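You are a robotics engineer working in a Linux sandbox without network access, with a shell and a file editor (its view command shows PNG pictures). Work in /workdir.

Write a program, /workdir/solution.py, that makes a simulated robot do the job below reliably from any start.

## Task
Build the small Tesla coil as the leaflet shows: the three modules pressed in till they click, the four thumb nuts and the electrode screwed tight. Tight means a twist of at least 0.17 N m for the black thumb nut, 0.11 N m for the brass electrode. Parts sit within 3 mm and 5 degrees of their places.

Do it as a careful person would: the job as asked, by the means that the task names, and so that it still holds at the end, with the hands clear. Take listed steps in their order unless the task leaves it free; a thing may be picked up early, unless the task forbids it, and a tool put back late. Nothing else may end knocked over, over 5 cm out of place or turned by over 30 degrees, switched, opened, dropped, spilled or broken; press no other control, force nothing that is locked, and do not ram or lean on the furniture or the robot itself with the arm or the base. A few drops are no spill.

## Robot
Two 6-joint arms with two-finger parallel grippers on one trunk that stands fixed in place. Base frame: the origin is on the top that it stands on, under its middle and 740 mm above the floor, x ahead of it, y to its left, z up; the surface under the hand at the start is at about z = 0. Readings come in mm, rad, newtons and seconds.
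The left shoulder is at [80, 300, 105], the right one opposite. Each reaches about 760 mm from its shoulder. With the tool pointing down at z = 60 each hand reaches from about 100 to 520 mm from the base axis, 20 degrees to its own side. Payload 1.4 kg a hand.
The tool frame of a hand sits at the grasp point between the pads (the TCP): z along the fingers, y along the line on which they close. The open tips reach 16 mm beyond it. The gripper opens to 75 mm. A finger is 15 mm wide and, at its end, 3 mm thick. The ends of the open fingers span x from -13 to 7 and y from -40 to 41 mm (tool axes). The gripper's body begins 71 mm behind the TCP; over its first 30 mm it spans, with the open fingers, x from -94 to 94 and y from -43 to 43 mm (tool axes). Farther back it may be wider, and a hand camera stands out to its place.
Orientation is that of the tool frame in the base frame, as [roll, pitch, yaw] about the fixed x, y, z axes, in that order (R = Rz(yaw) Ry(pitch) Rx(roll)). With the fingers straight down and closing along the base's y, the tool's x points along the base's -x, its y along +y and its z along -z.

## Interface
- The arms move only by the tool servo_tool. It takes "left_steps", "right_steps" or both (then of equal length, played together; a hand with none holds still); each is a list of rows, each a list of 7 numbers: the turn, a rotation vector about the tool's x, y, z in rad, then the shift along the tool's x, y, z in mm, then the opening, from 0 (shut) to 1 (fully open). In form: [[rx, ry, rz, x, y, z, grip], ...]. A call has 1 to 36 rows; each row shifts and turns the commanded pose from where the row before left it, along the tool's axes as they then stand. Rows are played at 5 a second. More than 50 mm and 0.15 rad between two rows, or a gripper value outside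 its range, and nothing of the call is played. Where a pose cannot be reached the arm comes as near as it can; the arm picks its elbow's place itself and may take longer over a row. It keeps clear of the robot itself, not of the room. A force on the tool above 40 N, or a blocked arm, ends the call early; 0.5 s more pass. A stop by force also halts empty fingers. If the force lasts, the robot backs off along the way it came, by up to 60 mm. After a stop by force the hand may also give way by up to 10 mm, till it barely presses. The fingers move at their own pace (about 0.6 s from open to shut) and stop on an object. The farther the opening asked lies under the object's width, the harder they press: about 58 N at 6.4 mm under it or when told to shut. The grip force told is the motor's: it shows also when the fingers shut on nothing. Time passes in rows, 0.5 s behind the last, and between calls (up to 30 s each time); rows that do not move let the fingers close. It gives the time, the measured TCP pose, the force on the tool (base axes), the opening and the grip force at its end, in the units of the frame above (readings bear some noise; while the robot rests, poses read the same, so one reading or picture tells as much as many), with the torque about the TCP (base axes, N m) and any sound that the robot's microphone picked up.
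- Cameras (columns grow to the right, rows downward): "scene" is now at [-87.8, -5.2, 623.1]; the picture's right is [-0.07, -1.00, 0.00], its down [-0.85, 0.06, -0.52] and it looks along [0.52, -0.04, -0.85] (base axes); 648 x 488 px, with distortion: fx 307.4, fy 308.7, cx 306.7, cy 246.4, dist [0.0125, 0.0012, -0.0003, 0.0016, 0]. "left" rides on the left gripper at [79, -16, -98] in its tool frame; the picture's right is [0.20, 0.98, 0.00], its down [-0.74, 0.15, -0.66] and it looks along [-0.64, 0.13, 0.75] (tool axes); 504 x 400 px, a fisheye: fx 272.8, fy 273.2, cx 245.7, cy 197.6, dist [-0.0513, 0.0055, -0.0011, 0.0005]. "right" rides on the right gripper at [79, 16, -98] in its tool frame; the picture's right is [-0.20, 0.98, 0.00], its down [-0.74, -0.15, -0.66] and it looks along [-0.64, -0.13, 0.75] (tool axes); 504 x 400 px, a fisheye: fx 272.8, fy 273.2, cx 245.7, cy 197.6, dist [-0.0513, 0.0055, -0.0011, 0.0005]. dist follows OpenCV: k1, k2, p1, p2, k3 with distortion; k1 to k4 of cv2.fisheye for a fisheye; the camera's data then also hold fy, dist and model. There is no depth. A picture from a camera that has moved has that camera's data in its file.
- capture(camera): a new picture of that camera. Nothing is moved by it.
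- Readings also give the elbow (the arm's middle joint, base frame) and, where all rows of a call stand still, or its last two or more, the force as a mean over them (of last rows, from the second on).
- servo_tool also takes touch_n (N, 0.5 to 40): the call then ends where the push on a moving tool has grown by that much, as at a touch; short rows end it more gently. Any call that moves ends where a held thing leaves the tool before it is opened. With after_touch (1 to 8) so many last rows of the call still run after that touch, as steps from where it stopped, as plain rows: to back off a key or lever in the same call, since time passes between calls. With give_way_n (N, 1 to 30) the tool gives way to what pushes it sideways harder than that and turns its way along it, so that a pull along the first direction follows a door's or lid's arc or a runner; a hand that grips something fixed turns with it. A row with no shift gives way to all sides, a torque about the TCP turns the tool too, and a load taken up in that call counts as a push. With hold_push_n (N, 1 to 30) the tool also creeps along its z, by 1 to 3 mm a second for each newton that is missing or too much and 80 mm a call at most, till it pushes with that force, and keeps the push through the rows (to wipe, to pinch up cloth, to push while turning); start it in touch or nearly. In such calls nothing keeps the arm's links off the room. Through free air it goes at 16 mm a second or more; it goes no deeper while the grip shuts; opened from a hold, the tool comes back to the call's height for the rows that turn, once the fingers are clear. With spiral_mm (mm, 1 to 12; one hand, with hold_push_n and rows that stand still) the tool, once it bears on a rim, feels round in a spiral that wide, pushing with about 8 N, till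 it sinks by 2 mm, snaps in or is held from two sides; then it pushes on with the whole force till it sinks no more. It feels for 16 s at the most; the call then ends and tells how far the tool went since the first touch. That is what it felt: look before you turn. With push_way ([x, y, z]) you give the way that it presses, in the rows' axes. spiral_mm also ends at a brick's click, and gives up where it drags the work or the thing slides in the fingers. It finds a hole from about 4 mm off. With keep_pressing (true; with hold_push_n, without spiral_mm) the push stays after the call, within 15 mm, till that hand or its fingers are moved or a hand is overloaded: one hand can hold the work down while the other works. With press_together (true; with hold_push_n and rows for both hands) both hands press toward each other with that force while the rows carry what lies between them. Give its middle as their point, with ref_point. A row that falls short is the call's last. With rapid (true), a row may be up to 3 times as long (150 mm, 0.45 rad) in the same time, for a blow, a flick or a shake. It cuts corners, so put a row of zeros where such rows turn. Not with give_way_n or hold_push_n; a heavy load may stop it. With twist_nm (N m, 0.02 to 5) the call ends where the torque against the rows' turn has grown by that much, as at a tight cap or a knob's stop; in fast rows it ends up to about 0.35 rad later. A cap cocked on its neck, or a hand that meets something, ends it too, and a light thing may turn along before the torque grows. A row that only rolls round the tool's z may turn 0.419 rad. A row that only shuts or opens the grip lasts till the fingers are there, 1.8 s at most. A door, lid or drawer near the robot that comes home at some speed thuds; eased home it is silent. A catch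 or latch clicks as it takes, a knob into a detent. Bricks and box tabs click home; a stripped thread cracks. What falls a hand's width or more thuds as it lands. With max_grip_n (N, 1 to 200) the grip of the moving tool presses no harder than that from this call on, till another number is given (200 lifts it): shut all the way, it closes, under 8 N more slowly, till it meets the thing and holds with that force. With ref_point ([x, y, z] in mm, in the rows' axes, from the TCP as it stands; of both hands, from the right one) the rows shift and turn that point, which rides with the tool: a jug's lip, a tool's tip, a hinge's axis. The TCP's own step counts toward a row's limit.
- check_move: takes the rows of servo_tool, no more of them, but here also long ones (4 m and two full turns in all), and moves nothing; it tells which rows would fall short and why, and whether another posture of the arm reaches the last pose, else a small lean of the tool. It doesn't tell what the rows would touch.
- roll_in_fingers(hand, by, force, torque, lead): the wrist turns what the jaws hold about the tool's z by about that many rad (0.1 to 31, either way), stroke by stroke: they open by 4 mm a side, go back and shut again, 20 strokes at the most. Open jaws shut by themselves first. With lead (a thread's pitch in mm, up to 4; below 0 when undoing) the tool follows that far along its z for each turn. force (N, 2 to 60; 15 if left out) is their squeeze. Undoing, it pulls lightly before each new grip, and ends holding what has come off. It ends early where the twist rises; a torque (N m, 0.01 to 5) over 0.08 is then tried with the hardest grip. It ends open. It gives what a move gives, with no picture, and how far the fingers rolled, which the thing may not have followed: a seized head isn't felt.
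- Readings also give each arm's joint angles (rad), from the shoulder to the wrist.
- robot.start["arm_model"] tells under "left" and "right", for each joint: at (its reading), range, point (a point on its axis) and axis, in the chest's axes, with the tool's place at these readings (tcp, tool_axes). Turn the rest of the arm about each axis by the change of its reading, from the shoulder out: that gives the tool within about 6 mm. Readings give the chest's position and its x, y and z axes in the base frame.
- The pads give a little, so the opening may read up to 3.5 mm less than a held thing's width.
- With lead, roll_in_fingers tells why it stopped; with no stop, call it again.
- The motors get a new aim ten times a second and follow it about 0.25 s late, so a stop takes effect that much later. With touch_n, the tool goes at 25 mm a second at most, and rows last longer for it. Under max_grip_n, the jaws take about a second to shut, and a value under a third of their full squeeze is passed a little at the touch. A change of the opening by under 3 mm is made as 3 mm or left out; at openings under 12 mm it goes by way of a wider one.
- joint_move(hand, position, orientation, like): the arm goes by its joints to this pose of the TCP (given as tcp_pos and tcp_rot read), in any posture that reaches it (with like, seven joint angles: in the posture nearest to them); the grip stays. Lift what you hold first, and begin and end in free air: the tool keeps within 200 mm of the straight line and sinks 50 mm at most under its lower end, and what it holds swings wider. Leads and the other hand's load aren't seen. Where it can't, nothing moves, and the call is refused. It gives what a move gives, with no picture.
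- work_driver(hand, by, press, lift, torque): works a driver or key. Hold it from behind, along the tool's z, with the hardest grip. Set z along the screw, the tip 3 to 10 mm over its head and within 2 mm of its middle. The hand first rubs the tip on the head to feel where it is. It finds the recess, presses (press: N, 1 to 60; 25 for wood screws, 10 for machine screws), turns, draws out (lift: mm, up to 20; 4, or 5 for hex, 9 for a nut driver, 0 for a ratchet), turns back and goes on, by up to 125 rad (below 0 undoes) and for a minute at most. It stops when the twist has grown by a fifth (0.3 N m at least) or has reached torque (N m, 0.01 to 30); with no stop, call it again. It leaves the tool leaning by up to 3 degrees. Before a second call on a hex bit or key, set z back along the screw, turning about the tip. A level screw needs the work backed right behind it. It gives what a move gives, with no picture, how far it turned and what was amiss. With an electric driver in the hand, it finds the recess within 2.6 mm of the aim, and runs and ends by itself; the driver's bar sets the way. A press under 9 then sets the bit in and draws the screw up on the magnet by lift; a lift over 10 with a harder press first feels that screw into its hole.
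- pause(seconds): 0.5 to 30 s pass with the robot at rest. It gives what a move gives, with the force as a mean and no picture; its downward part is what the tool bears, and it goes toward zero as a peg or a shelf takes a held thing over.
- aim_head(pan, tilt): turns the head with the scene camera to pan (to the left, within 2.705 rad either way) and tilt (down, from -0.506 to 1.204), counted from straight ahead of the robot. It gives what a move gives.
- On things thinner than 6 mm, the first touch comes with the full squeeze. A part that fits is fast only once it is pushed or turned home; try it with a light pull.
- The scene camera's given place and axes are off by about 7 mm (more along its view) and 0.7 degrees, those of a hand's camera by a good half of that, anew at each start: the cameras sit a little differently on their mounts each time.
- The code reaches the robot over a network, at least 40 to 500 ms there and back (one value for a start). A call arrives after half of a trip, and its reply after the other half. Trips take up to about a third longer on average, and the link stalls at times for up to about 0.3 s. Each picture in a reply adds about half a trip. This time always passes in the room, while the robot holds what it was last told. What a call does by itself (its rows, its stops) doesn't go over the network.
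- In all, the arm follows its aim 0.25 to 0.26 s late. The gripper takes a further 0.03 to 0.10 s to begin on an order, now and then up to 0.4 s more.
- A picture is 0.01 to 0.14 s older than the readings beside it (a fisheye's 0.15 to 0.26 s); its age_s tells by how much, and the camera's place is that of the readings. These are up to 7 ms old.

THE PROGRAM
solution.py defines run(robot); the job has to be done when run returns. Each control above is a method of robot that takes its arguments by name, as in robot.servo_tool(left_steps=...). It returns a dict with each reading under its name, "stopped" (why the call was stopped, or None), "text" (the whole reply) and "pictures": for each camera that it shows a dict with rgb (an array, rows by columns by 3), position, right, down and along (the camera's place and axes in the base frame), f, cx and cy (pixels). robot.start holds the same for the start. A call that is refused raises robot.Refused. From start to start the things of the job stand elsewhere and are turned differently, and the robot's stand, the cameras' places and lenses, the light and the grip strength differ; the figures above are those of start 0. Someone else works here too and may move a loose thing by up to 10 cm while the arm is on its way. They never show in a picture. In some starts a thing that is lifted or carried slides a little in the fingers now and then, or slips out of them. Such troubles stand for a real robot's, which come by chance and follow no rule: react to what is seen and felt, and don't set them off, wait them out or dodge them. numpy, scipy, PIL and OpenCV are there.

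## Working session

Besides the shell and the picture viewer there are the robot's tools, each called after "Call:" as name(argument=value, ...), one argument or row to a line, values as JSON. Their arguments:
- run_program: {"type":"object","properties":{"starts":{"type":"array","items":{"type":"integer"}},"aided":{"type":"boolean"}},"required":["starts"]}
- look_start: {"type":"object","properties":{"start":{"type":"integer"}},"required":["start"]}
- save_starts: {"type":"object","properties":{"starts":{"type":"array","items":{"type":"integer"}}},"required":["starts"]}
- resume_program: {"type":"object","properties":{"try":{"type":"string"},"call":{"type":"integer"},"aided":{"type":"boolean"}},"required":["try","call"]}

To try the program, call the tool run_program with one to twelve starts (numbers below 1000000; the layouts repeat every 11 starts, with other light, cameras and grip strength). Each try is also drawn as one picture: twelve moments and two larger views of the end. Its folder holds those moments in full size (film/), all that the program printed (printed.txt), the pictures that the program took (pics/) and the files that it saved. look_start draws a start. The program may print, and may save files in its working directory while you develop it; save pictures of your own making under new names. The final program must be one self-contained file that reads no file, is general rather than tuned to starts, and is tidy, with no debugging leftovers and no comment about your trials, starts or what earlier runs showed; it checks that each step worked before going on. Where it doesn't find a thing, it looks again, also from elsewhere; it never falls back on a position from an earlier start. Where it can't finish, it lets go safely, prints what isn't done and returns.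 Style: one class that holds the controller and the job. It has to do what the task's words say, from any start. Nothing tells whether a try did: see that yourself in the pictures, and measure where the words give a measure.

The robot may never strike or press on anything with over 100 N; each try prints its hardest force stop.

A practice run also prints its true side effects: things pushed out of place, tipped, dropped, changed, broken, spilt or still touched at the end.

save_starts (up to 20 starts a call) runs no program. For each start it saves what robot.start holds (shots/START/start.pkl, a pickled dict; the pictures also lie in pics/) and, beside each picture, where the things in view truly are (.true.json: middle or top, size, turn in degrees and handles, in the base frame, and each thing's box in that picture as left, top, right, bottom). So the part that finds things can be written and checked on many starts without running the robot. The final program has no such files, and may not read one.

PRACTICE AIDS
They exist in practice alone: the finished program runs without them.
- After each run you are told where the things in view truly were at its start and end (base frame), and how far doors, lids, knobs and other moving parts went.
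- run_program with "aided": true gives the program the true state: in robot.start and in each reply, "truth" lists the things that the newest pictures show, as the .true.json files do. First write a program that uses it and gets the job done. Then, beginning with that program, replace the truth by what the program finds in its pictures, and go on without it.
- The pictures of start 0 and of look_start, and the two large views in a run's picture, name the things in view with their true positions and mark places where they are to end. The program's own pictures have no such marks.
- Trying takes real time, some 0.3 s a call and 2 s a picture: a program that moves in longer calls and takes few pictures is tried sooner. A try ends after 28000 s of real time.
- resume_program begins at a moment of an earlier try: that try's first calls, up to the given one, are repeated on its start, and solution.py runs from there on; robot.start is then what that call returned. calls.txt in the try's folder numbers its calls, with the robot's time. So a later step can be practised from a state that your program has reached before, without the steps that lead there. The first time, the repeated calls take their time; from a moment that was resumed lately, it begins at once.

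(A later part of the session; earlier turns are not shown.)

View /workdir/v/a.png

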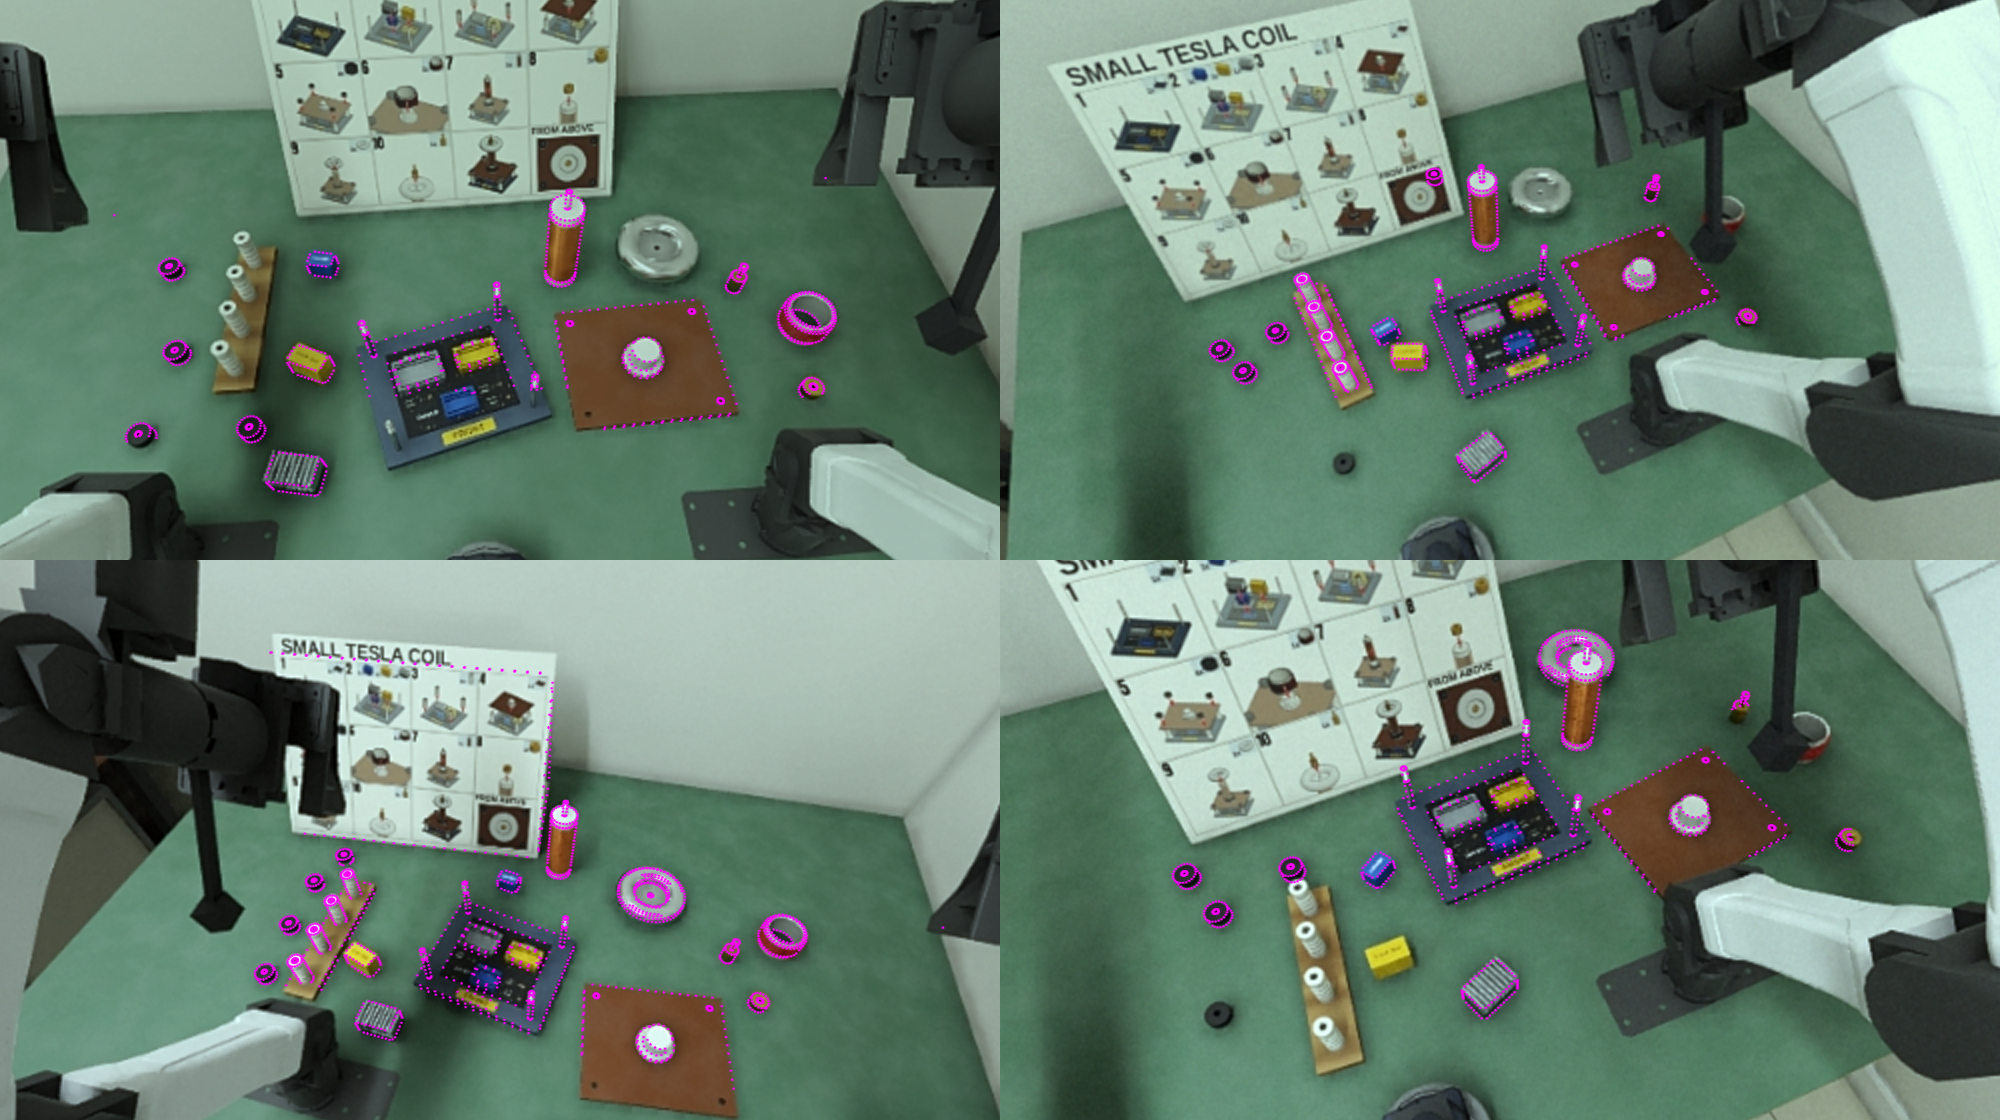

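```bash
cd /workdir; wc -l dev/src/*.py dev/*.py; cat dev/src/a_vis.py
```

```text
   402 dev/src/a_vis.py
   145 dev/src/b_parts.py
   251 dev/src/c_filter.py
    60 dev/ba.py
     2 dev/build.py
    51 dev/cal0.py
   798 dev/coil.py
    41 dev/ex.py
    63 dev/fing.py
    41 dev/geo.py
    51 dev/kin.py
    33 dev/kinfit.py
    14 dev/mont.py
    36 dev/tdet.py
   291 dev/vis.py
  2279 total
"""Builds the small Tesla coil of the leaflet with two soft arms.

Every thing is a model of blocks and tubes whose edges are fitted to the pictures. One Kalman filter holds the
poses of the things, of the cameras and the errors of the arms' readings. Lengths are in mm, angles in rad.
"""
from collections import namedtuple
from types import SimpleNamespace

import cv2
import numpy as np
from scipy.spatial.transform import Rotation

# ---------------------------------------------------------------- frames


def frame(position=(0, 0, 0), turn=(0, 0, 0)):
    """A 4 x 4 pose from a position and a rotation vector."""
    pose = np.eye(4)
    pose[:3, :3] = cv2.Rodrigues(np.array(turn, float))[0]
    pose[:3, 3] = position
    return pose


def flat(x, y, z=0.0, yaw=0.0):
    return frame((x, y, z), (0, 0, yaw))


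def inverse(pose):
    out = np.eye(4)
    out[:3, :3] = pose[:3, :3].T
    out[:3, 3] = -out[:3, :3] @ pose[:3, 3]
    return out


def carry(pose, points):
    return np.asarray(points, float) @ pose[:3, :3].T + pose[:3, 3]


def turn_of(pose):
    return Rotation.from_matrix(pose[:3, :3]).as_rotvec()


def yaw_of(pose):
    return np.arctan2(pose[1, 0] - pose[0, 1], pose[0, 0] + pose[1, 1])


def nudge(pose, step, about=None):
    """The pose shifted by step[:3] and turned by step[3:] about a point (its origin), in outer axes."""
    about = pose[:3, 3] if about is None else about
    return frame(about + step[:3], step[3:]) @ frame(-about) @ pose


def gap(pose, origin):
    """The step by which nudge takes origin to pose."""
    return np.r_[pose[:3, 3] - origin[:3, 3], turn_of(pose @ inverse(origin))]


def cross_matrix(v):
    return np.array([(0, -v[2], v[1]), (v[2], 0, -v[0]), (-v[1], v[0], 0)])


def wrap(angle):
    return (angle + np.pi) % (2 * np.pi) - np.pi


def unit(vectors):
    return vectors / (np.linalg.norm(vectors, axis=-1, keepdims=True) + 1e-12)


# ---------------------------------------------------------------- solids

Block = namedtuple("Block", "corners colour")
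Tube = namedtuple("Tube", "x y z0 z1 radius bore colour")
BLOCK_FACES = np.array([(0, 3, 2, 1), (4, 5, 6, 7), (0, 1, 5, 4), (1, 2, 6, 5), (2, 3, 7, 6), (3, 0, 4, 7)])
BLOCK_EDGES = np.array([(k + s, (k + 1) % 4 + s) for s in (0, 4) for k in range(4)] + [(k, k + 4) for k in range(4)])
TABLE = np.array((80.0, 120.0, 95.0))
UNSEEN = (np.nan,) * 3  # the colour of a solid that hides things but gives no edges


def wedge(z0, low, z1, high, colour):
    """A block between two level rectangles, each (x0, x1, y0, y1)."""
    corners = [(r[i], r[j], z) for z, r in ((z0, low), (z1, high)) for i, j in ((0, 2), (1, 2), (1, 3), (0, 3))]
    return Block(np.array(corners, float), colour)


def box(x, y, z0, z1, length, width, colour):
    rect = (x - length / 2, x + length / 2, y - width / 2, y + width / 2)
    return wedge(z0, rect, z1, rect, colour)


def shape(*solids):
    """Packs blocks and tubes for ray casting."""
    blocks = [s for s in solids if isinstance(s, Block)]
    tubes = [s for s in solids if isinstance(s, Tube)]
    corners = np.array([b.corners for b in blocks]).reshape(-1, 8, 3)
    quads = corners[:, BLOCK_FACES]
    normals = unit(np.cross(quads[:, :, 2] - quads[:, :, 0], quads[:, :, 3] - quads[:, :, 1]))
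    sizes = np.array([t[:6] for t in tubes], float).reshape(-1, 6)
    ends = [corners.reshape(-1, 3)] + [[(x - r, y - r, z0), (x + r, y + r, z1)] for x, y, z0, z1, r, _ in sizes]
    low, high = np.vstack(ends).min(0), np.vstack(ends).max(0)
    return SimpleNamespace(corners=corners, normals=normals, offsets=(normals * quads.mean(2)).sum(-1), tubes=sizes,
                           colours=np.array([s.colour for s in blocks + tubes], float), low=low, high=high,
                           middle=(low + high) / 2, reach=np.linalg.norm(high - low) / 2 + 1, cloud=None)


def distance_to(body, points):
    """About how far points in the body's frame lie outside it (below 0: inside)."""
    parts = []
    if len(body.corners):
        parts.append((points @ body.normals.reshape(-1, 3).T - body.offsets.ravel()).reshape(len(points), -1, 6).max(2))
    if len(body.tubes):
        x, y, z0, z1, radius, bore = body.tubes.T
        out = np.hypot(points[:, :1] - x, points[:, 1:2] - y)
        height = np.maximum(z0 - points[:, 2:], points[:, 2:] - z1)
        parts.append(np.maximum(np.maximum(out - radius, np.where(bore > 0, bore - out, -np.inf)), height))
    return np.hstack(parts).min(1)


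def distance_between(first, first_pose, second, second_pose, enough=30.0):
    """About how far apart two bodies are; anything over enough is told as enough."""
    least = enough
    relative = inverse(first_pose) @ second_pose
    if np.linalg.norm(carry(relative, second.middle) - first.middle) > first.reach + second.reach + enough:
        return least
    for solid, other, pose in ((first, second, relative), (second, first, inverse(relative))):
        if other.cloud is None:
            other.cloud = outline(other, np.array((500.0, 0, 0)), max(3.0, other.reach / 16))[0]
        points = carry(pose, other.cloud)
        points = points[((points > solid.low - least) & (points < solid.high + least)).all(1)]
        if len(points):
            least = min(least, distance_to(solid, points).min())
    return least


def cast_shape(body, eye, rays):
    """For rays from the eye (in the body's frame): distance to the body, the solid that is met and its normal."""
    count = np.arange(len(rays))
    distances, normals = [], []
    if len(body.corners):
        slope = np.einsum("nk,bfk->nbf", rays, body.normals) + 1e-12
        times = (body.offsets - body.normals @ eye) / slope
        entries = np.where(slope < 0, times, -np.inf)
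        entry, leave = entries.max(2), np.where(slope > 0, times, np.inf).min(2)
        distances.append(np.where((entry < leave) & (entry > 0), entry, np.inf))
        normals.append(body.normals[np.arange(len(body.corners)), entries.argmax(2)])
    if len(body.tubes):
        x, y, z0, z1, radius, bore = body.tubes.T
        ex, ey = eye[0] - x, eye[1] - y
        dx, dy, dz = rays[:, :1], rays[:, 1:2], rays[:, 2:] + 1e-12
        level = dx * dx + dy * dy + 1e-12
        nearest = -(ex * dx + ey * dy) / level
        miss = ex * ex + ey * ey - nearest * nearest * level
        outer = np.sqrt(np.maximum(radius * radius - miss, 0) / level)
        inner = np.sqrt(np.maximum(bore * bore - miss, 0) / level)
        cap_in = np.minimum((z0 - eye[2]) / dz, (z1 - eye[2]) / dz)
        cap_out = np.maximum((z0 - eye[2]) / dz, (z1 - eye[2]) / dz)
        entry, leave = np.maximum(nearest - outer, cap_in), np.minimum(nearest + outer, cap_out)
        in_bore = np.abs(entry - nearest) < inner
        entry = np.where(in_bore, nearest + inner, entry)
        distances.append(np.where((entry < leave) & (entry > 0), entry, np.inf))
        on_cap = entry == cap_in
        wall = unit(np.stack([ex + entry * dx, ey + entry * dy, 0 * entry], -1)) * np.where(in_bore, -1, 1)[..., None]
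        normals.append(np.where(on_cap[..., None], -np.sign(dz)[..., None] * np.array((0, 0, 1)), wall))
    distances, normals = np.hstack(distances), np.hstack(normals)
    first = distances.argmin(1)
    return distances[count, first], first, normals[count, first]


def cast(scene, eye, rays):
    """Distance, shaded colour and owner (-1: none) of what the rays meet in a list of (shape, pose)."""
    distance, owner = np.full(len(rays), np.inf), np.full(len(rays), -1)
    colour = np.tile(TABLE, (len(rays), 1))
    for index, (body, pose) in enumerate(scene):
        toward = carry(pose, body.middle) - eye
        near = np.flatnonzero(toward @ toward - np.maximum(rays @ toward, 0) ** 2 < body.reach ** 2)
        if len(near):
            far, solid, normal = cast_shape(body, carry(inverse(pose), eye), rays[near] @ pose[:3, :3])
            hit = far < distance[near]
            light = 0.6 + 0.4 * np.maximum(normal[hit] @ pose[2, :3], 0)
            distance[near[hit]], owner[near[hit]] = far[hit], index
            colour[near[hit]] = body.colours[solid[hit]] * light[:, None]
    return distance, colour, owner


def outline(body, eye, spacing):
    """Points and tangents along a body's edges and silhouettes, in its own frame."""
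    points, tangents = [], []
    lines = [pair for corners in body.corners for pair in corners[BLOCK_EDGES]]
    for x, y, z0, z1, radius, bore in body.tubes:
        for r in (radius, bore):
            angle = np.linspace(0, 2 * np.pi, int(6.28 * r / spacing) + 8, endpoint=False)
            for z in (z0, z1) if r else ():
                points.append(np.c_[x + r * np.cos(angle), y + r * np.sin(angle), z + 0 * angle])
                tangents.append(np.c_[-np.sin(angle), np.cos(angle), 0 * angle])
        away = np.hypot(eye[0] - x, eye[1] - y)
        for side in (-1, 1) if away > radius else ():
            angle = np.arctan2(eye[1] - y, eye[0] - x) + side * np.arccos(radius / away)
            lines.append(np.array([(x + radius * np.cos(angle), y + radius * np.sin(angle), z) for z in (z0, z1)]))
    for start, end in lines:
        count = int(np.linalg.norm(end - start) / spacing - 0.13)
        if count:
            points.append(start + (end - start) * ((np.arange(count) + 1) / (count + 1))[:, None])
            tangents.append(np.tile(unit(end - start), (count, 1)))
    return np.vstack(points), np.vstack(tangents)


# ---------------------------------------------------------------- pictures


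def make_view(picture):
    """A picture with its lens and told pose; the colours are balanced on the table's green."""
    rgb = picture["rgb"].astype(np.float32)
    red, green, blue = cv2.split(cv2.blur(rgb, (5, 5)))
    table = (green > 1.2 * red) & (green > 1.08 * blue) & (green > 45)
    if table.sum() > 3000:
        rgb *= np.clip(TABLE / np.median(rgb[table], axis=0), 0.6, 2.0).astype(np.float32)
    pose = np.eye(4)
    pose[:3, :3] = Rotation.from_matrix(np.array([picture[k] for k in ("right", "down", "along")]).T).as_matrix()
    pose[:3, 3] = picture["position"]
    return SimpleNamespace(rgb=rgb, pose=pose, focal=np.array([picture["f"], picture["fy"]]), slopes={},
                           centre=np.array([picture["cx"], picture["cy"]]), dist=np.array(picture["dist"]),
                           fisheye=picture["model"] == "fisheye")


def project(view, points):
    """Pixels of points given in the camera's frame."""
    x, y, z = np.moveaxis(points, -1, 0)
    k = view.dist
    if view.fisheye:
        radius = np.hypot(x, y) + 1e-12
        angle = np.minimum(np.arctan2(radius, z), 1.5)
        a = angle * angle
        scale = angle * (1 + a * (k[0] + a * (k[1] + a * (k[2] + a * k[3])))) / radius
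        u, v = x * scale, y * scale
    else:
        x, y = x / np.maximum(z, 1), y / np.maximum(z, 1)
        a = x * x + y * y
        scale = 1 + a * (k[0] + a * (k[1] + a * k[4]))
        u = x * scale + 2 * k[2] * x * y + k[3] * (a + 2 * x * x)
        v = y * scale + k[2] * (a + 2 * y * y) + 2 * k[3] * x * y
    return np.stack([u, v], -1) * view.focal + view.centre


def sight_lines(view, pixels):
    """Unit rays through pixels, in the camera's frame."""
    plain = (np.array(pixels, float).reshape(-1, 1, 2) - view.centre) / view.focal
    undistort = cv2.fisheye.undistortPoints if view.fisheye else cv2.undistortPoints
    plain = undistort(plain, np.eye(3), view.dist).reshape(-1, 2)
    return unit(np.c_[plain, np.ones(len(plain))])


def in_picture(view, pixels, margin=3):
    height, width = view.rgb.shape[:2]
    inside = ((pixels >= margin) & (pixels < (width - 1 - margin, height - 1 - margin))).all(-1)
    if view.fisheye:
        inside &= np.linalg.norm((pixels - view.centre) / view.focal, axis=-1) < 0.97
    return inside


def read_at(image, pixels):
    grid = pixels.reshape(-1, pixels.shape[-2], 2).astype(np.float32)
    values = cv2.remap(image, grid, None, cv2.INTER_LINEAR, borderMode=cv2.BORDER_REPLICATE)
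    return values.reshape(*pixels.shape[:-1], -1)


def slopes(view, blur):
    """Colour gradients along the picture's columns and rows, scaled so that a step reads about its height."""
    if blur not in view.slopes:
        smooth = cv2.GaussianBlur(view.rgb, (0, 0), blur)
        gain = 2.5 * np.hypot(blur, 1.1) / 8
        view.slopes[blur] = [cv2.Sobel(smooth, -1, dx, 1 - dx, scale=gain) for dx in (1, 0)]
    return view.slopes[blur]


def visible_edges(view, camera, scene, index, sparse=1.0):
    """The edge points of scene[index] that the camera should see, with the colour step across each."""
    body, pose = scene[index]
    eye = camera[:3, 3]
    pixel = np.linalg.norm(carry(pose, body.middle) - eye) / view.focal[0]
    points, tangents = outline(body, carry(inverse(pose), eye), sparse * np.clip(body.reach / 14, 1.5 * pixel, 4 * pixel))
    keep = in_picture(view, project(view, carry(inverse(camera) @ pose, points)))
    points, tangents = points[keep], tangents[keep]
    sight = carry(pose, points) - eye
    distance = np.linalg.norm(sight, axis=1)
    rays = unit(sight)
    across = np.cross(tangents @ pose[:3, :3].T, rays)
    keep = (cast(scene, eye, rays)[0] > distance - 0.4) & (np.linalg.norm(across, axis=1) > 0.25)
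    points, distance, rays, across = points[keep], distance[keep], rays[keep], unit(across[keep])
    sides = [cast(scene, eye, unit(rays + across * reach / view.focal[0])) for reach in (0.9, -0.9, 3.0, -3.0)]
    step = sides[0][1] - sides[1][1]
    keep = np.linalg.norm(step, axis=1) > 22
    for far, colour, owner in sides:
        keep &= ((owner == index) | (far > distance - 6)) & np.isfinite(colour[:, 0])
    narrow = np.maximum(*[np.linalg.norm(sides[k][1] - sides[k + 2][1], axis=1) for k in (0, 1)]) > 22
    return SimpleNamespace(points=points[keep], across=across[keep] @ pose[:3, :3], step=step[keep],
                           trust=np.where(narrow[keep], 0.4, 1.0))


def edge_pixels(view, edges, poses):
    """Pixels and picture normals of the edge points for one or many poses of the body in the camera's frame."""
    turned = np.swapaxes(poses[..., :3, :3], -1, -2)
    points = edges.points @ turned + poses[..., None, :3, 3]
    pixels = project(view, points)
    along = project(view, points + 0.01 * np.cross(edges.across @ turned, unit(points))) - pixels
    return pixels, unit(along[..., ::-1] * (-1, 1))


def edge_match(view, edges, pixels, normals, blur):
    """From 0 to 1 for each edge point: how well the picture shows the expected colour step there."""
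    by_x, by_y = (read_at(image, pixels) for image in slopes(view, blur))
    seen = ((by_x * normals[..., :1] + by_y * normals[..., 1:]) * unit(edges.step)).sum(-1)
    whole = np.sqrt((by_x * by_x + by_y * by_y).sum(-1))
    size = np.linalg.norm(edges.step, axis=1)
    match = np.maximum(seen / (whole + 2), 0) ** 3 * np.tanh(whole / (0.3 * size + 8))
    return match * in_picture(view, pixels, 1)


def find_edges(view, edges, pose, reach):
    """Seeks each edge along its normal; gives the pixels found, the normals and a weight for each."""
    pixels, normals = edge_pixels(view, edges, pose)
    offsets = np.arange(-reach - 1, reach + 1.01, 0.5)
    probes = pixels[:, None] + offsets[:, None] * normals[:, None]
    by_x, by_y = (read_at(image, probes) for image in slopes(view, 0.6))
    normal, colour = normals[:, None], unit(edges.step)[:, None]
    seen = np.maximum(((by_x * normal[..., :1] + by_y * normal[..., 1:]) * colour).sum(-1), 0)
    whole = np.sqrt((by_x * by_x + by_y * by_y).sum(-1))
    left, middle, right = seen[:, :-2], seen[:, 1:-1], seen[:, 2:]
    size = np.linalg.norm(edges.step, axis=1)[:, None]
    quality = (middle / (whole[:, 1:-1] + 2)) ** 2 * np.tanh(middle / (0.3 * size + 8))
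    quality *= (middle >= left) & (middle > right)
    best = (quality * np.exp(-0.5 * (offsets[1:-1] / (0.7 * reach)) ** 2)).argmax(1)
    row = np.arange(len(best))
    left, middle, right = left[row, best], middle[row, best], right[row, best]
    offset = offsets[1:-1][best] + 0.25 * (right - left) / np.maximum(2 * middle - left - right, 1e-3)
    weight = quality[row, best] ** 2 * edges.trust
    return pixels + (offset * (weight > 0))[:, None] * normals, normals, weight


def nudged_many(pose, steps):
    """The pose nudged by each of many steps."""
    poses = np.tile(pose, (len(steps), 1, 1))
    poses[:, :3, :3] = Rotation.from_rotvec(steps[:, 3:]).as_matrix() @ pose[:3, :3]
    poses[:, :3, 3] += steps[:, :3]
    return poses


def fit_body(view, camera, scene, index, spread):
    """Fits scene[index] to the picture, given the covariance of its pose as seen from the camera.

    Gives the step to the best pose, how well that matches (0 to 1), and the picture's evidence on the step as an
    information matrix and vector; or None if too little of the body is in sight.
    """
    body, origin = scene[index]
    to_camera, scene = inverse(camera), list(scene)
    values, axes = np.linalg.eigh(spread)
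    root = axes * np.sqrt(np.maximum(values, 0))
    random, best = np.random.default_rng(0), np.zeros(6)

    def edges_at(draw, sparse=1.0):
        scene[index] = (body, nudge(origin, root @ draw))
        return visible_edges(view, camera, scene, index, sparse)

    edges = edges_at(best, 1.6)
    if len(edges.points) < 8:
        return None
    probes = edge_pixels(view, edges, to_camera @ nudged_many(origin, np.vstack([best, 0.1 * root.T])))
    swing = 10 * np.sqrt((((probes[0][1:] - probes[0][0]) * probes[1][0]).sum(-1) ** 2).sum(0).mean())
    size = body.reach * view.focal[0] / np.linalg.norm(carry(origin, body.middle) - camera[:3, 3])
    scale, count = 1.4, 900 if swing > 4 else 300
    while swing * scale > 0.9:
        draws = np.vstack([best, best + scale * random.normal(size=(count, 6))])
        blur = float(np.clip(round(min(swing * scale / 3, size / 6)), 1, 4))
        match = edge_match(view, edges, *edge_pixels(view, edges, to_camera @ nudged_many(origin, draws @ root.T)), blur)
        best = draws[(match @ edges.trust / edges.trust.sum() - 0.002 * (draws ** 2).sum(1)).argmax()]
        scale, count, edges = scale / 2.5, 250, edges_at(best, 1.6)
        if len(edges.points) < 8:
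            return None
    for reach in (2.5, 1.5):
        edges = edges_at(best)
        if len(edges.points) < 8:
            return None
        found, normals, weight = find_edges(view, edges, to_camera @ scene[index][1], reach)
        for _ in range(3):
            step = root @ best
            steps = step + np.vstack([np.zeros(6), 1e-4 * np.eye(6)])
            misses = ((edge_pixels(view, edges, to_camera @ nudged_many(origin, steps))[0] - found) * normals).sum(-1)
            # The seventh unknown is the glow by which bright faces seem to spread over dark ones.
            slope = np.c_[((misses[1:] - misses[0]) / 1e-4).T, np.sign(edges.step.sum(1))]
            weighted = slope.T * weight / (1 + (misses[0] / (0.4 * reach)) ** 2) ** 2 / 0.8 ** 2
            matrix, vector = weighted @ slope, weighted @ (slope[:, :6] @ step - misses[0])
            glow = matrix[:6, 6] / (matrix[6, 6] + 1 / 0.2 ** 2)
            matrix, vector = matrix[:6, :6] - np.outer(glow, matrix[6, :6]), vector[:6] - glow * vector[6]
            best = np.linalg.solve(root.T @ matrix @ root + np.eye(6), root.T @ vector)
    match = edge_match(view, edges, *edge_pixels(view, edges, to_camera @ nudge(origin, root @ best)), 0.6)
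    return SimpleNamespace(step=root @ best, match=match @ edges.trust / edges.trust.sum(), count=edges.trust.sum(),
                           strain=np.linalg.norm(best), matrix=matrix, vector=vector)


def tint(colours):
    """Colours as two hue ratios and a lightly weighted brightness."""
    red, green, blue = np.moveaxis(np.log(np.maximum(colours, 0) + 14.0), -1, 0)
    return np.stack([red - green, blue - green, 0.12 * (red + green + blue)], -1)
```

```bash
cd /workdir; cat dev/src/b_parts.py; cat dev/build.py
```

```text
# ---------------------------------------------------------------- the kit

WHITE, GREY, BLACK, STEEL = (225, 225, 222), (140, 143, 152), (45, 45, 47), (270, 268, 262)
YELLOW, BLUE, RED, BROWN = (205, 170, 25), (30, 85, 195), (215, 45, 45), (145, 80, 52)
SLATE, BRASS, COPPER, WOOD = (70, 82, 112), (165, 125, 35), (230, 125, 50), (175, 130, 75)
RODS = [(74, 59), (-74, 59), (74, -59), (-74, -59)]
ROD_TOP, PLATE_TOP, SOCKET_FLOOR, SOCKET_RIM = 81.0, 14.0, 18.0, 27.5
SOCKETS = {"driver": (0, -34), "tank": (34, 16), "bridge": (-32, 16)}
PEGS = [(0, -75), (0, -25), (0, 25), (0, 75)]


def socket(name, length, width, colour):
    x, y = SOCKETS[name]
    walls = [box(x + side * (length / 2 - 1.35), y, 17, SOCKET_RIM, 2.7, width, colour) for side in (-1, 1)]
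    walls += [box(x, y + side * (width / 2 - 1.35), 17, SOCKET_RIM, length, 2.7, colour) for side in (-1, 1)]
    return *walls, box(x, y, 17, SOCKET_FLOOR, length - 3, width - 3, tuple(0.7 * np.array(colour)))


def rod(z0, z1, radius, colour, x=0, y=0):
    return Tube(x, y, z0, z1, radius, 0, colour)


def spot(z, radius, colour, x=0, y=0):
    """A hole as it looks from above."""
    return rod(z - 0.1, z + 0.05, radius, colour, x, y)


def kind(solids, colour, radius, height, turn=0.0, widths=(), tips=0.0, count=1):
    """A kind of thing: its model; its main colour over that radius at that height; the turn after which it looks
    the same (0: round); its widths along x and y where it is gripped, and the fingertips' height over its foot."""
    return SimpleNamespace(body=shape(*solids), colour=colour, radius=radius, height=height, turn=turn, widths=widths,
                           tips=tips, count=count)


KINDS = {
    "base": kind([box(0, 0, 4, PLATE_TOP, 180, 150, SLATE), box(0, 0, 13, 17.2, 124, 104, (35, 35, 35)),
                  box(0, -64, 13, 14.2, 56.6, 13.6, YELLOW), *socket("bridge", 52, 36, GREY),
                  *socket("tank", 46, 28, YELLOW), *socket("driver", 36, 26, BLUE),
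                  *[rod(62, ROD_TOP, 2.9, STEEL, *at) for at in RODS],
                  *[rod(PLATE_TOP, 62, 2.9, (105, 130, 140), *at) for at in RODS]], SLATE, 100, 14, 2 * np.pi),
    "deck": kind([box(0, 0, 0, 5.2, 180, 150, BROWN), *[spot(5.2, 3.4, (35, 28, 22), *at) for at in RODS],
                  rod(5, 11, 22.5, WHITE), rod(11, 31, 15.7, WHITE)], BROWN, 90, 5, np.pi, (31.4, 31.4), 13.5),
    "rack": kind([box(0, 0, 0, 10, 44, 200, WOOD), *[rod(10, 22, 2.6, WOOD, *at) for at in PEGS]], WOOD, 60, 10, np.pi),
    "toroid": kind([spot(14.6, 3.2, (10, 10, 10)), rod(12.6, 14.55, 24.5, (170, 170, 170)),
                    Tube(0, 0, 14, 22, 49, 26, (190, 190, 190)), Tube(0, 0, 22, 27, 44, 32, (190, 190, 190))],
                   (190, 190, 188), 50, 20, 0, (28, 28), 15.5),
    "secondary": kind([rod(0, 8.5, 18.7, WHITE), rod(8.5, 112, 18.7, COPPER), rod(112, 120.5, 18.7, WHITE),
                       rod(120.5, 144.5, 2.7, STEEL)], (170, 85, 30), 25, 60, 0, (37.5, 37.5), 78),
    "primary": kind([Tube(0, 0, 0, 34, 25.2, 22.9, WHITE), Tube(0, 0, 7, 27.6, 28.2, 25.2, RED)],
                    (150, 30, 30), 28, 17, 0, (56.5, 56.5), 11),
    "tank": kind([box(0, 0, 4, 34, 40, 22, YELLOW)], (190, 160, 25), 20, 22, np.pi, (40, 22), 17),
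    "driver": kind([box(0, 0, 4, 26, 30, 20, BLUE)], (25, 70, 170), 16, 17, np.pi, (30, 20), 14),
    "bridge": kind([box(0, 0, 4, 34, 46, 30, (130, 130, 135))], (110, 112, 115), 22, 26, np.pi, (46, 30), 17),
    "insulator": kind([rod(0, 48, 9, WHITE), spot(48, 3.2, (50, 48, 45))], (190, 190, 185), 11, 30, 0, (18, 18), 28, 4),
    "electrode": kind([rod(0, 23.6, 8.8, BRASS), rod(23.6, 38, 1.9, (220, 165, 45)), rod(38, 42.5, 4, (220, 165, 45))],
                      (115, 90, 22), 11, 17, 0, (18, 18), 11),
    "collar": kind([rod(0, 12, 11, BRASS), spot(12, 3.7, (30, 25, 10))], (140, 108, 28), 11, 9, 0, (22, 22), 2),
    "nut": kind([rod(0, 13.2, 12.1, (58, 58, 60)), spot(13.2, 2.9, (8, 8, 8))], (40, 40, 42), 13, 9, 0, (24.4, 24.4), 2.5, 4),
    "leaflet": kind([wedge(0, (-210, 210, -96, 96), 265, (-210, 210, -1, 1), (330, 328, 315))], (205, 203, 195), 130, 130, np.pi),
}

# ---------------------------------------------------------------- the robot

HANDS = ("left", "right")
DOWN = frame(turn=(0, np.pi, 0))
FULL_OPENING = 75.0


def fingers(opening):
    """The two fingers in the tool's frame, with the gripper's body behind them."""
    solids = [wedge(-101, (-94, 12, -80, 80), -62, (-70, 8, -80, 80), UNSEEN)]
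    for side in (-1, 1):
        tip, knuckle, middle, root = [
            (x0, 5.5, *sorted((side * (opening / 2 + inner), side * (opening / 2 + outer))))
            for x0, inner, outer in ((-6.1, 0, 3.26), (-22.9, 0.36, 4.66), (-54.5, 2.6, 18.8), (-70, 4, 30))]
        solids += [wedge(-2.8, knuckle, 16, tip, BLACK), wedge(-38, middle, -2.8, knuckle, BLACK),
                   wedge(-62, root, -38, middle, UNSEEN)]
    return shape(*solids)


def wrist_and_camera(side):
    """What else a hand can bump with, in the tool's frame."""
    return shape(rod(-200, -100, 38, UNSEEN, -44), box(79, -16 * side, -122, -84, 36, 34, UNSEEN),
                 box(30, -12 * side, -135, -105, 80, 26, UNSEEN))


def tool_turn(yaw, lean):
    """Fingers down and closing along y, then leant toward x, then turned about the vertical."""
    return flat(0, 0, 0, yaw) @ frame(turn=(0, -lean, 0)) @ DOWN


def read_arm(model, chest):
    """Link lengths and joint ranges of an arm, for the angles of arm_angles."""
    joints = [0, 1, 3, 4, 5, 6]
    points, axes = np.array(model["point"])[joints] + chest, np.array(model["axis"])[joints]
    tool = np.eye(4)
    tool[:3, :3], tool[:3, 3] = np.array(model["tool_axes"]).T, np.array(model["tcp"]) + chest
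    wrist = points[5] + axes[5] * (axes[5] @ (points[4] - points[5]))
    arm = SimpleNamespace(foot=np.r_[points[0, :2], points[1, 2]], offset=np.hypot(*(points[1] - points[0])[:2]),
                          upper=np.linalg.norm(points[2] - points[1]), fore=np.linalg.norm(points[3] - points[2]),
                          drop=np.linalg.norm(wrist - points[3]), wrist=carry(inverse(tool), wrist))
    angles = arm_angles(arm, tool)
    signs = np.sign([axis @ link[:3, k] for axis, link, k in zip(axes, arm_links(arm, angles), JOINT_AXES)])
    ends = (np.array(model["range"])[joints] - np.array(model["at"])[joints, None]) * signs[:, None] + angles[:, None]
    arm.low, arm.high = ends.min(1), ends.max(1)
    return arm


JOINT_AXES = (2, 1, 1, 1, 0, 2)


def arm_links(arm, angles):
    """The frames at the six joints and the tool's frame; at zero angles the arm points straight up."""
    shifts = (arm.foot, (arm.offset, 0, 0), (0, 0, arm.upper), (0, 0, arm.fore), (0, 0, arm.drop), (0, 0, 0))
    links = [np.eye(4)]
    for shift, axis, angle in zip(shifts, JOINT_AXES, angles):
        links.append(links[-1] @ frame(shift, np.eye(3)[axis] * angle))
    return links[1:] + [links[-1] @ frame(-arm.wrist)]


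def arm_angles(arm, tool):
    """The joint angles (elbow up) that give a tool pose; the elbow's is 0 where the arm is too short."""
    wrist = carry(tool, arm.wrist) - arm.foot
    swing = np.arctan2(wrist[1], wrist[0])
    turned = flat(0, 0, 0, -swing)[:3, :3] @ tool[:3, :3]
    pitch = np.arctan2(turned[0, 2], turned[2, 2]) % (2 * np.pi)
    tilt, roll = -np.arcsin(np.clip(turned[1, 2], -1, 1)), np.arctan2(turned[1, 0], turned[1, 1])
    out, up = np.hypot(*wrist[:2]) - arm.offset - arm.drop * np.sin(pitch), wrist[2] - arm.drop * np.cos(pitch)
    elbow = np.arccos(np.clip((out * out + up * up - arm.upper ** 2 - arm.fore ** 2) / (2 * arm.upper * arm.fore), -1, 1))
    shoulder = np.arctan2(out, up) - np.arctan2(arm.fore * np.sin(elbow), arm.upper + arm.fore * np.cos(elbow))
    return np.array([swing, shoulder, elbow, pitch - shoulder - elbow, tilt, roll])


def joint_room(arm, angles):
    """How far the nearest joint is from its end, or the elbow from being stretched."""
    return min((angles - arm.low).min(), (arm.high - angles).min(), (angles[2] - 0.3) / 2)


MAST = shape(rod(0, 30, 55, UNSEEN), wedge(0, (-30, 30, -30, 30), 480, (-90, -20, -30, 30), UNSEEN))
COLUMN = shape(rod(0, 140, 52, UNSEEN), box(0, 0, 0, 6, 76, 204, UNSEEN))
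UPPER_ARM = shape(rod(-30, 300, 46, UNSEEN))
FOREARM = shape(box(-15, 0, -40, 270, 110, 84, UNSEEN))
WRIST = shape(box(-10, 0, -40, 110, 130, 84, UNSEEN))
import glob
open('/workdir/dev/coil.py','w').write(''.join(open(f).read() for f in sorted(glob.glob('/workdir/dev/src/*.py'))))
```

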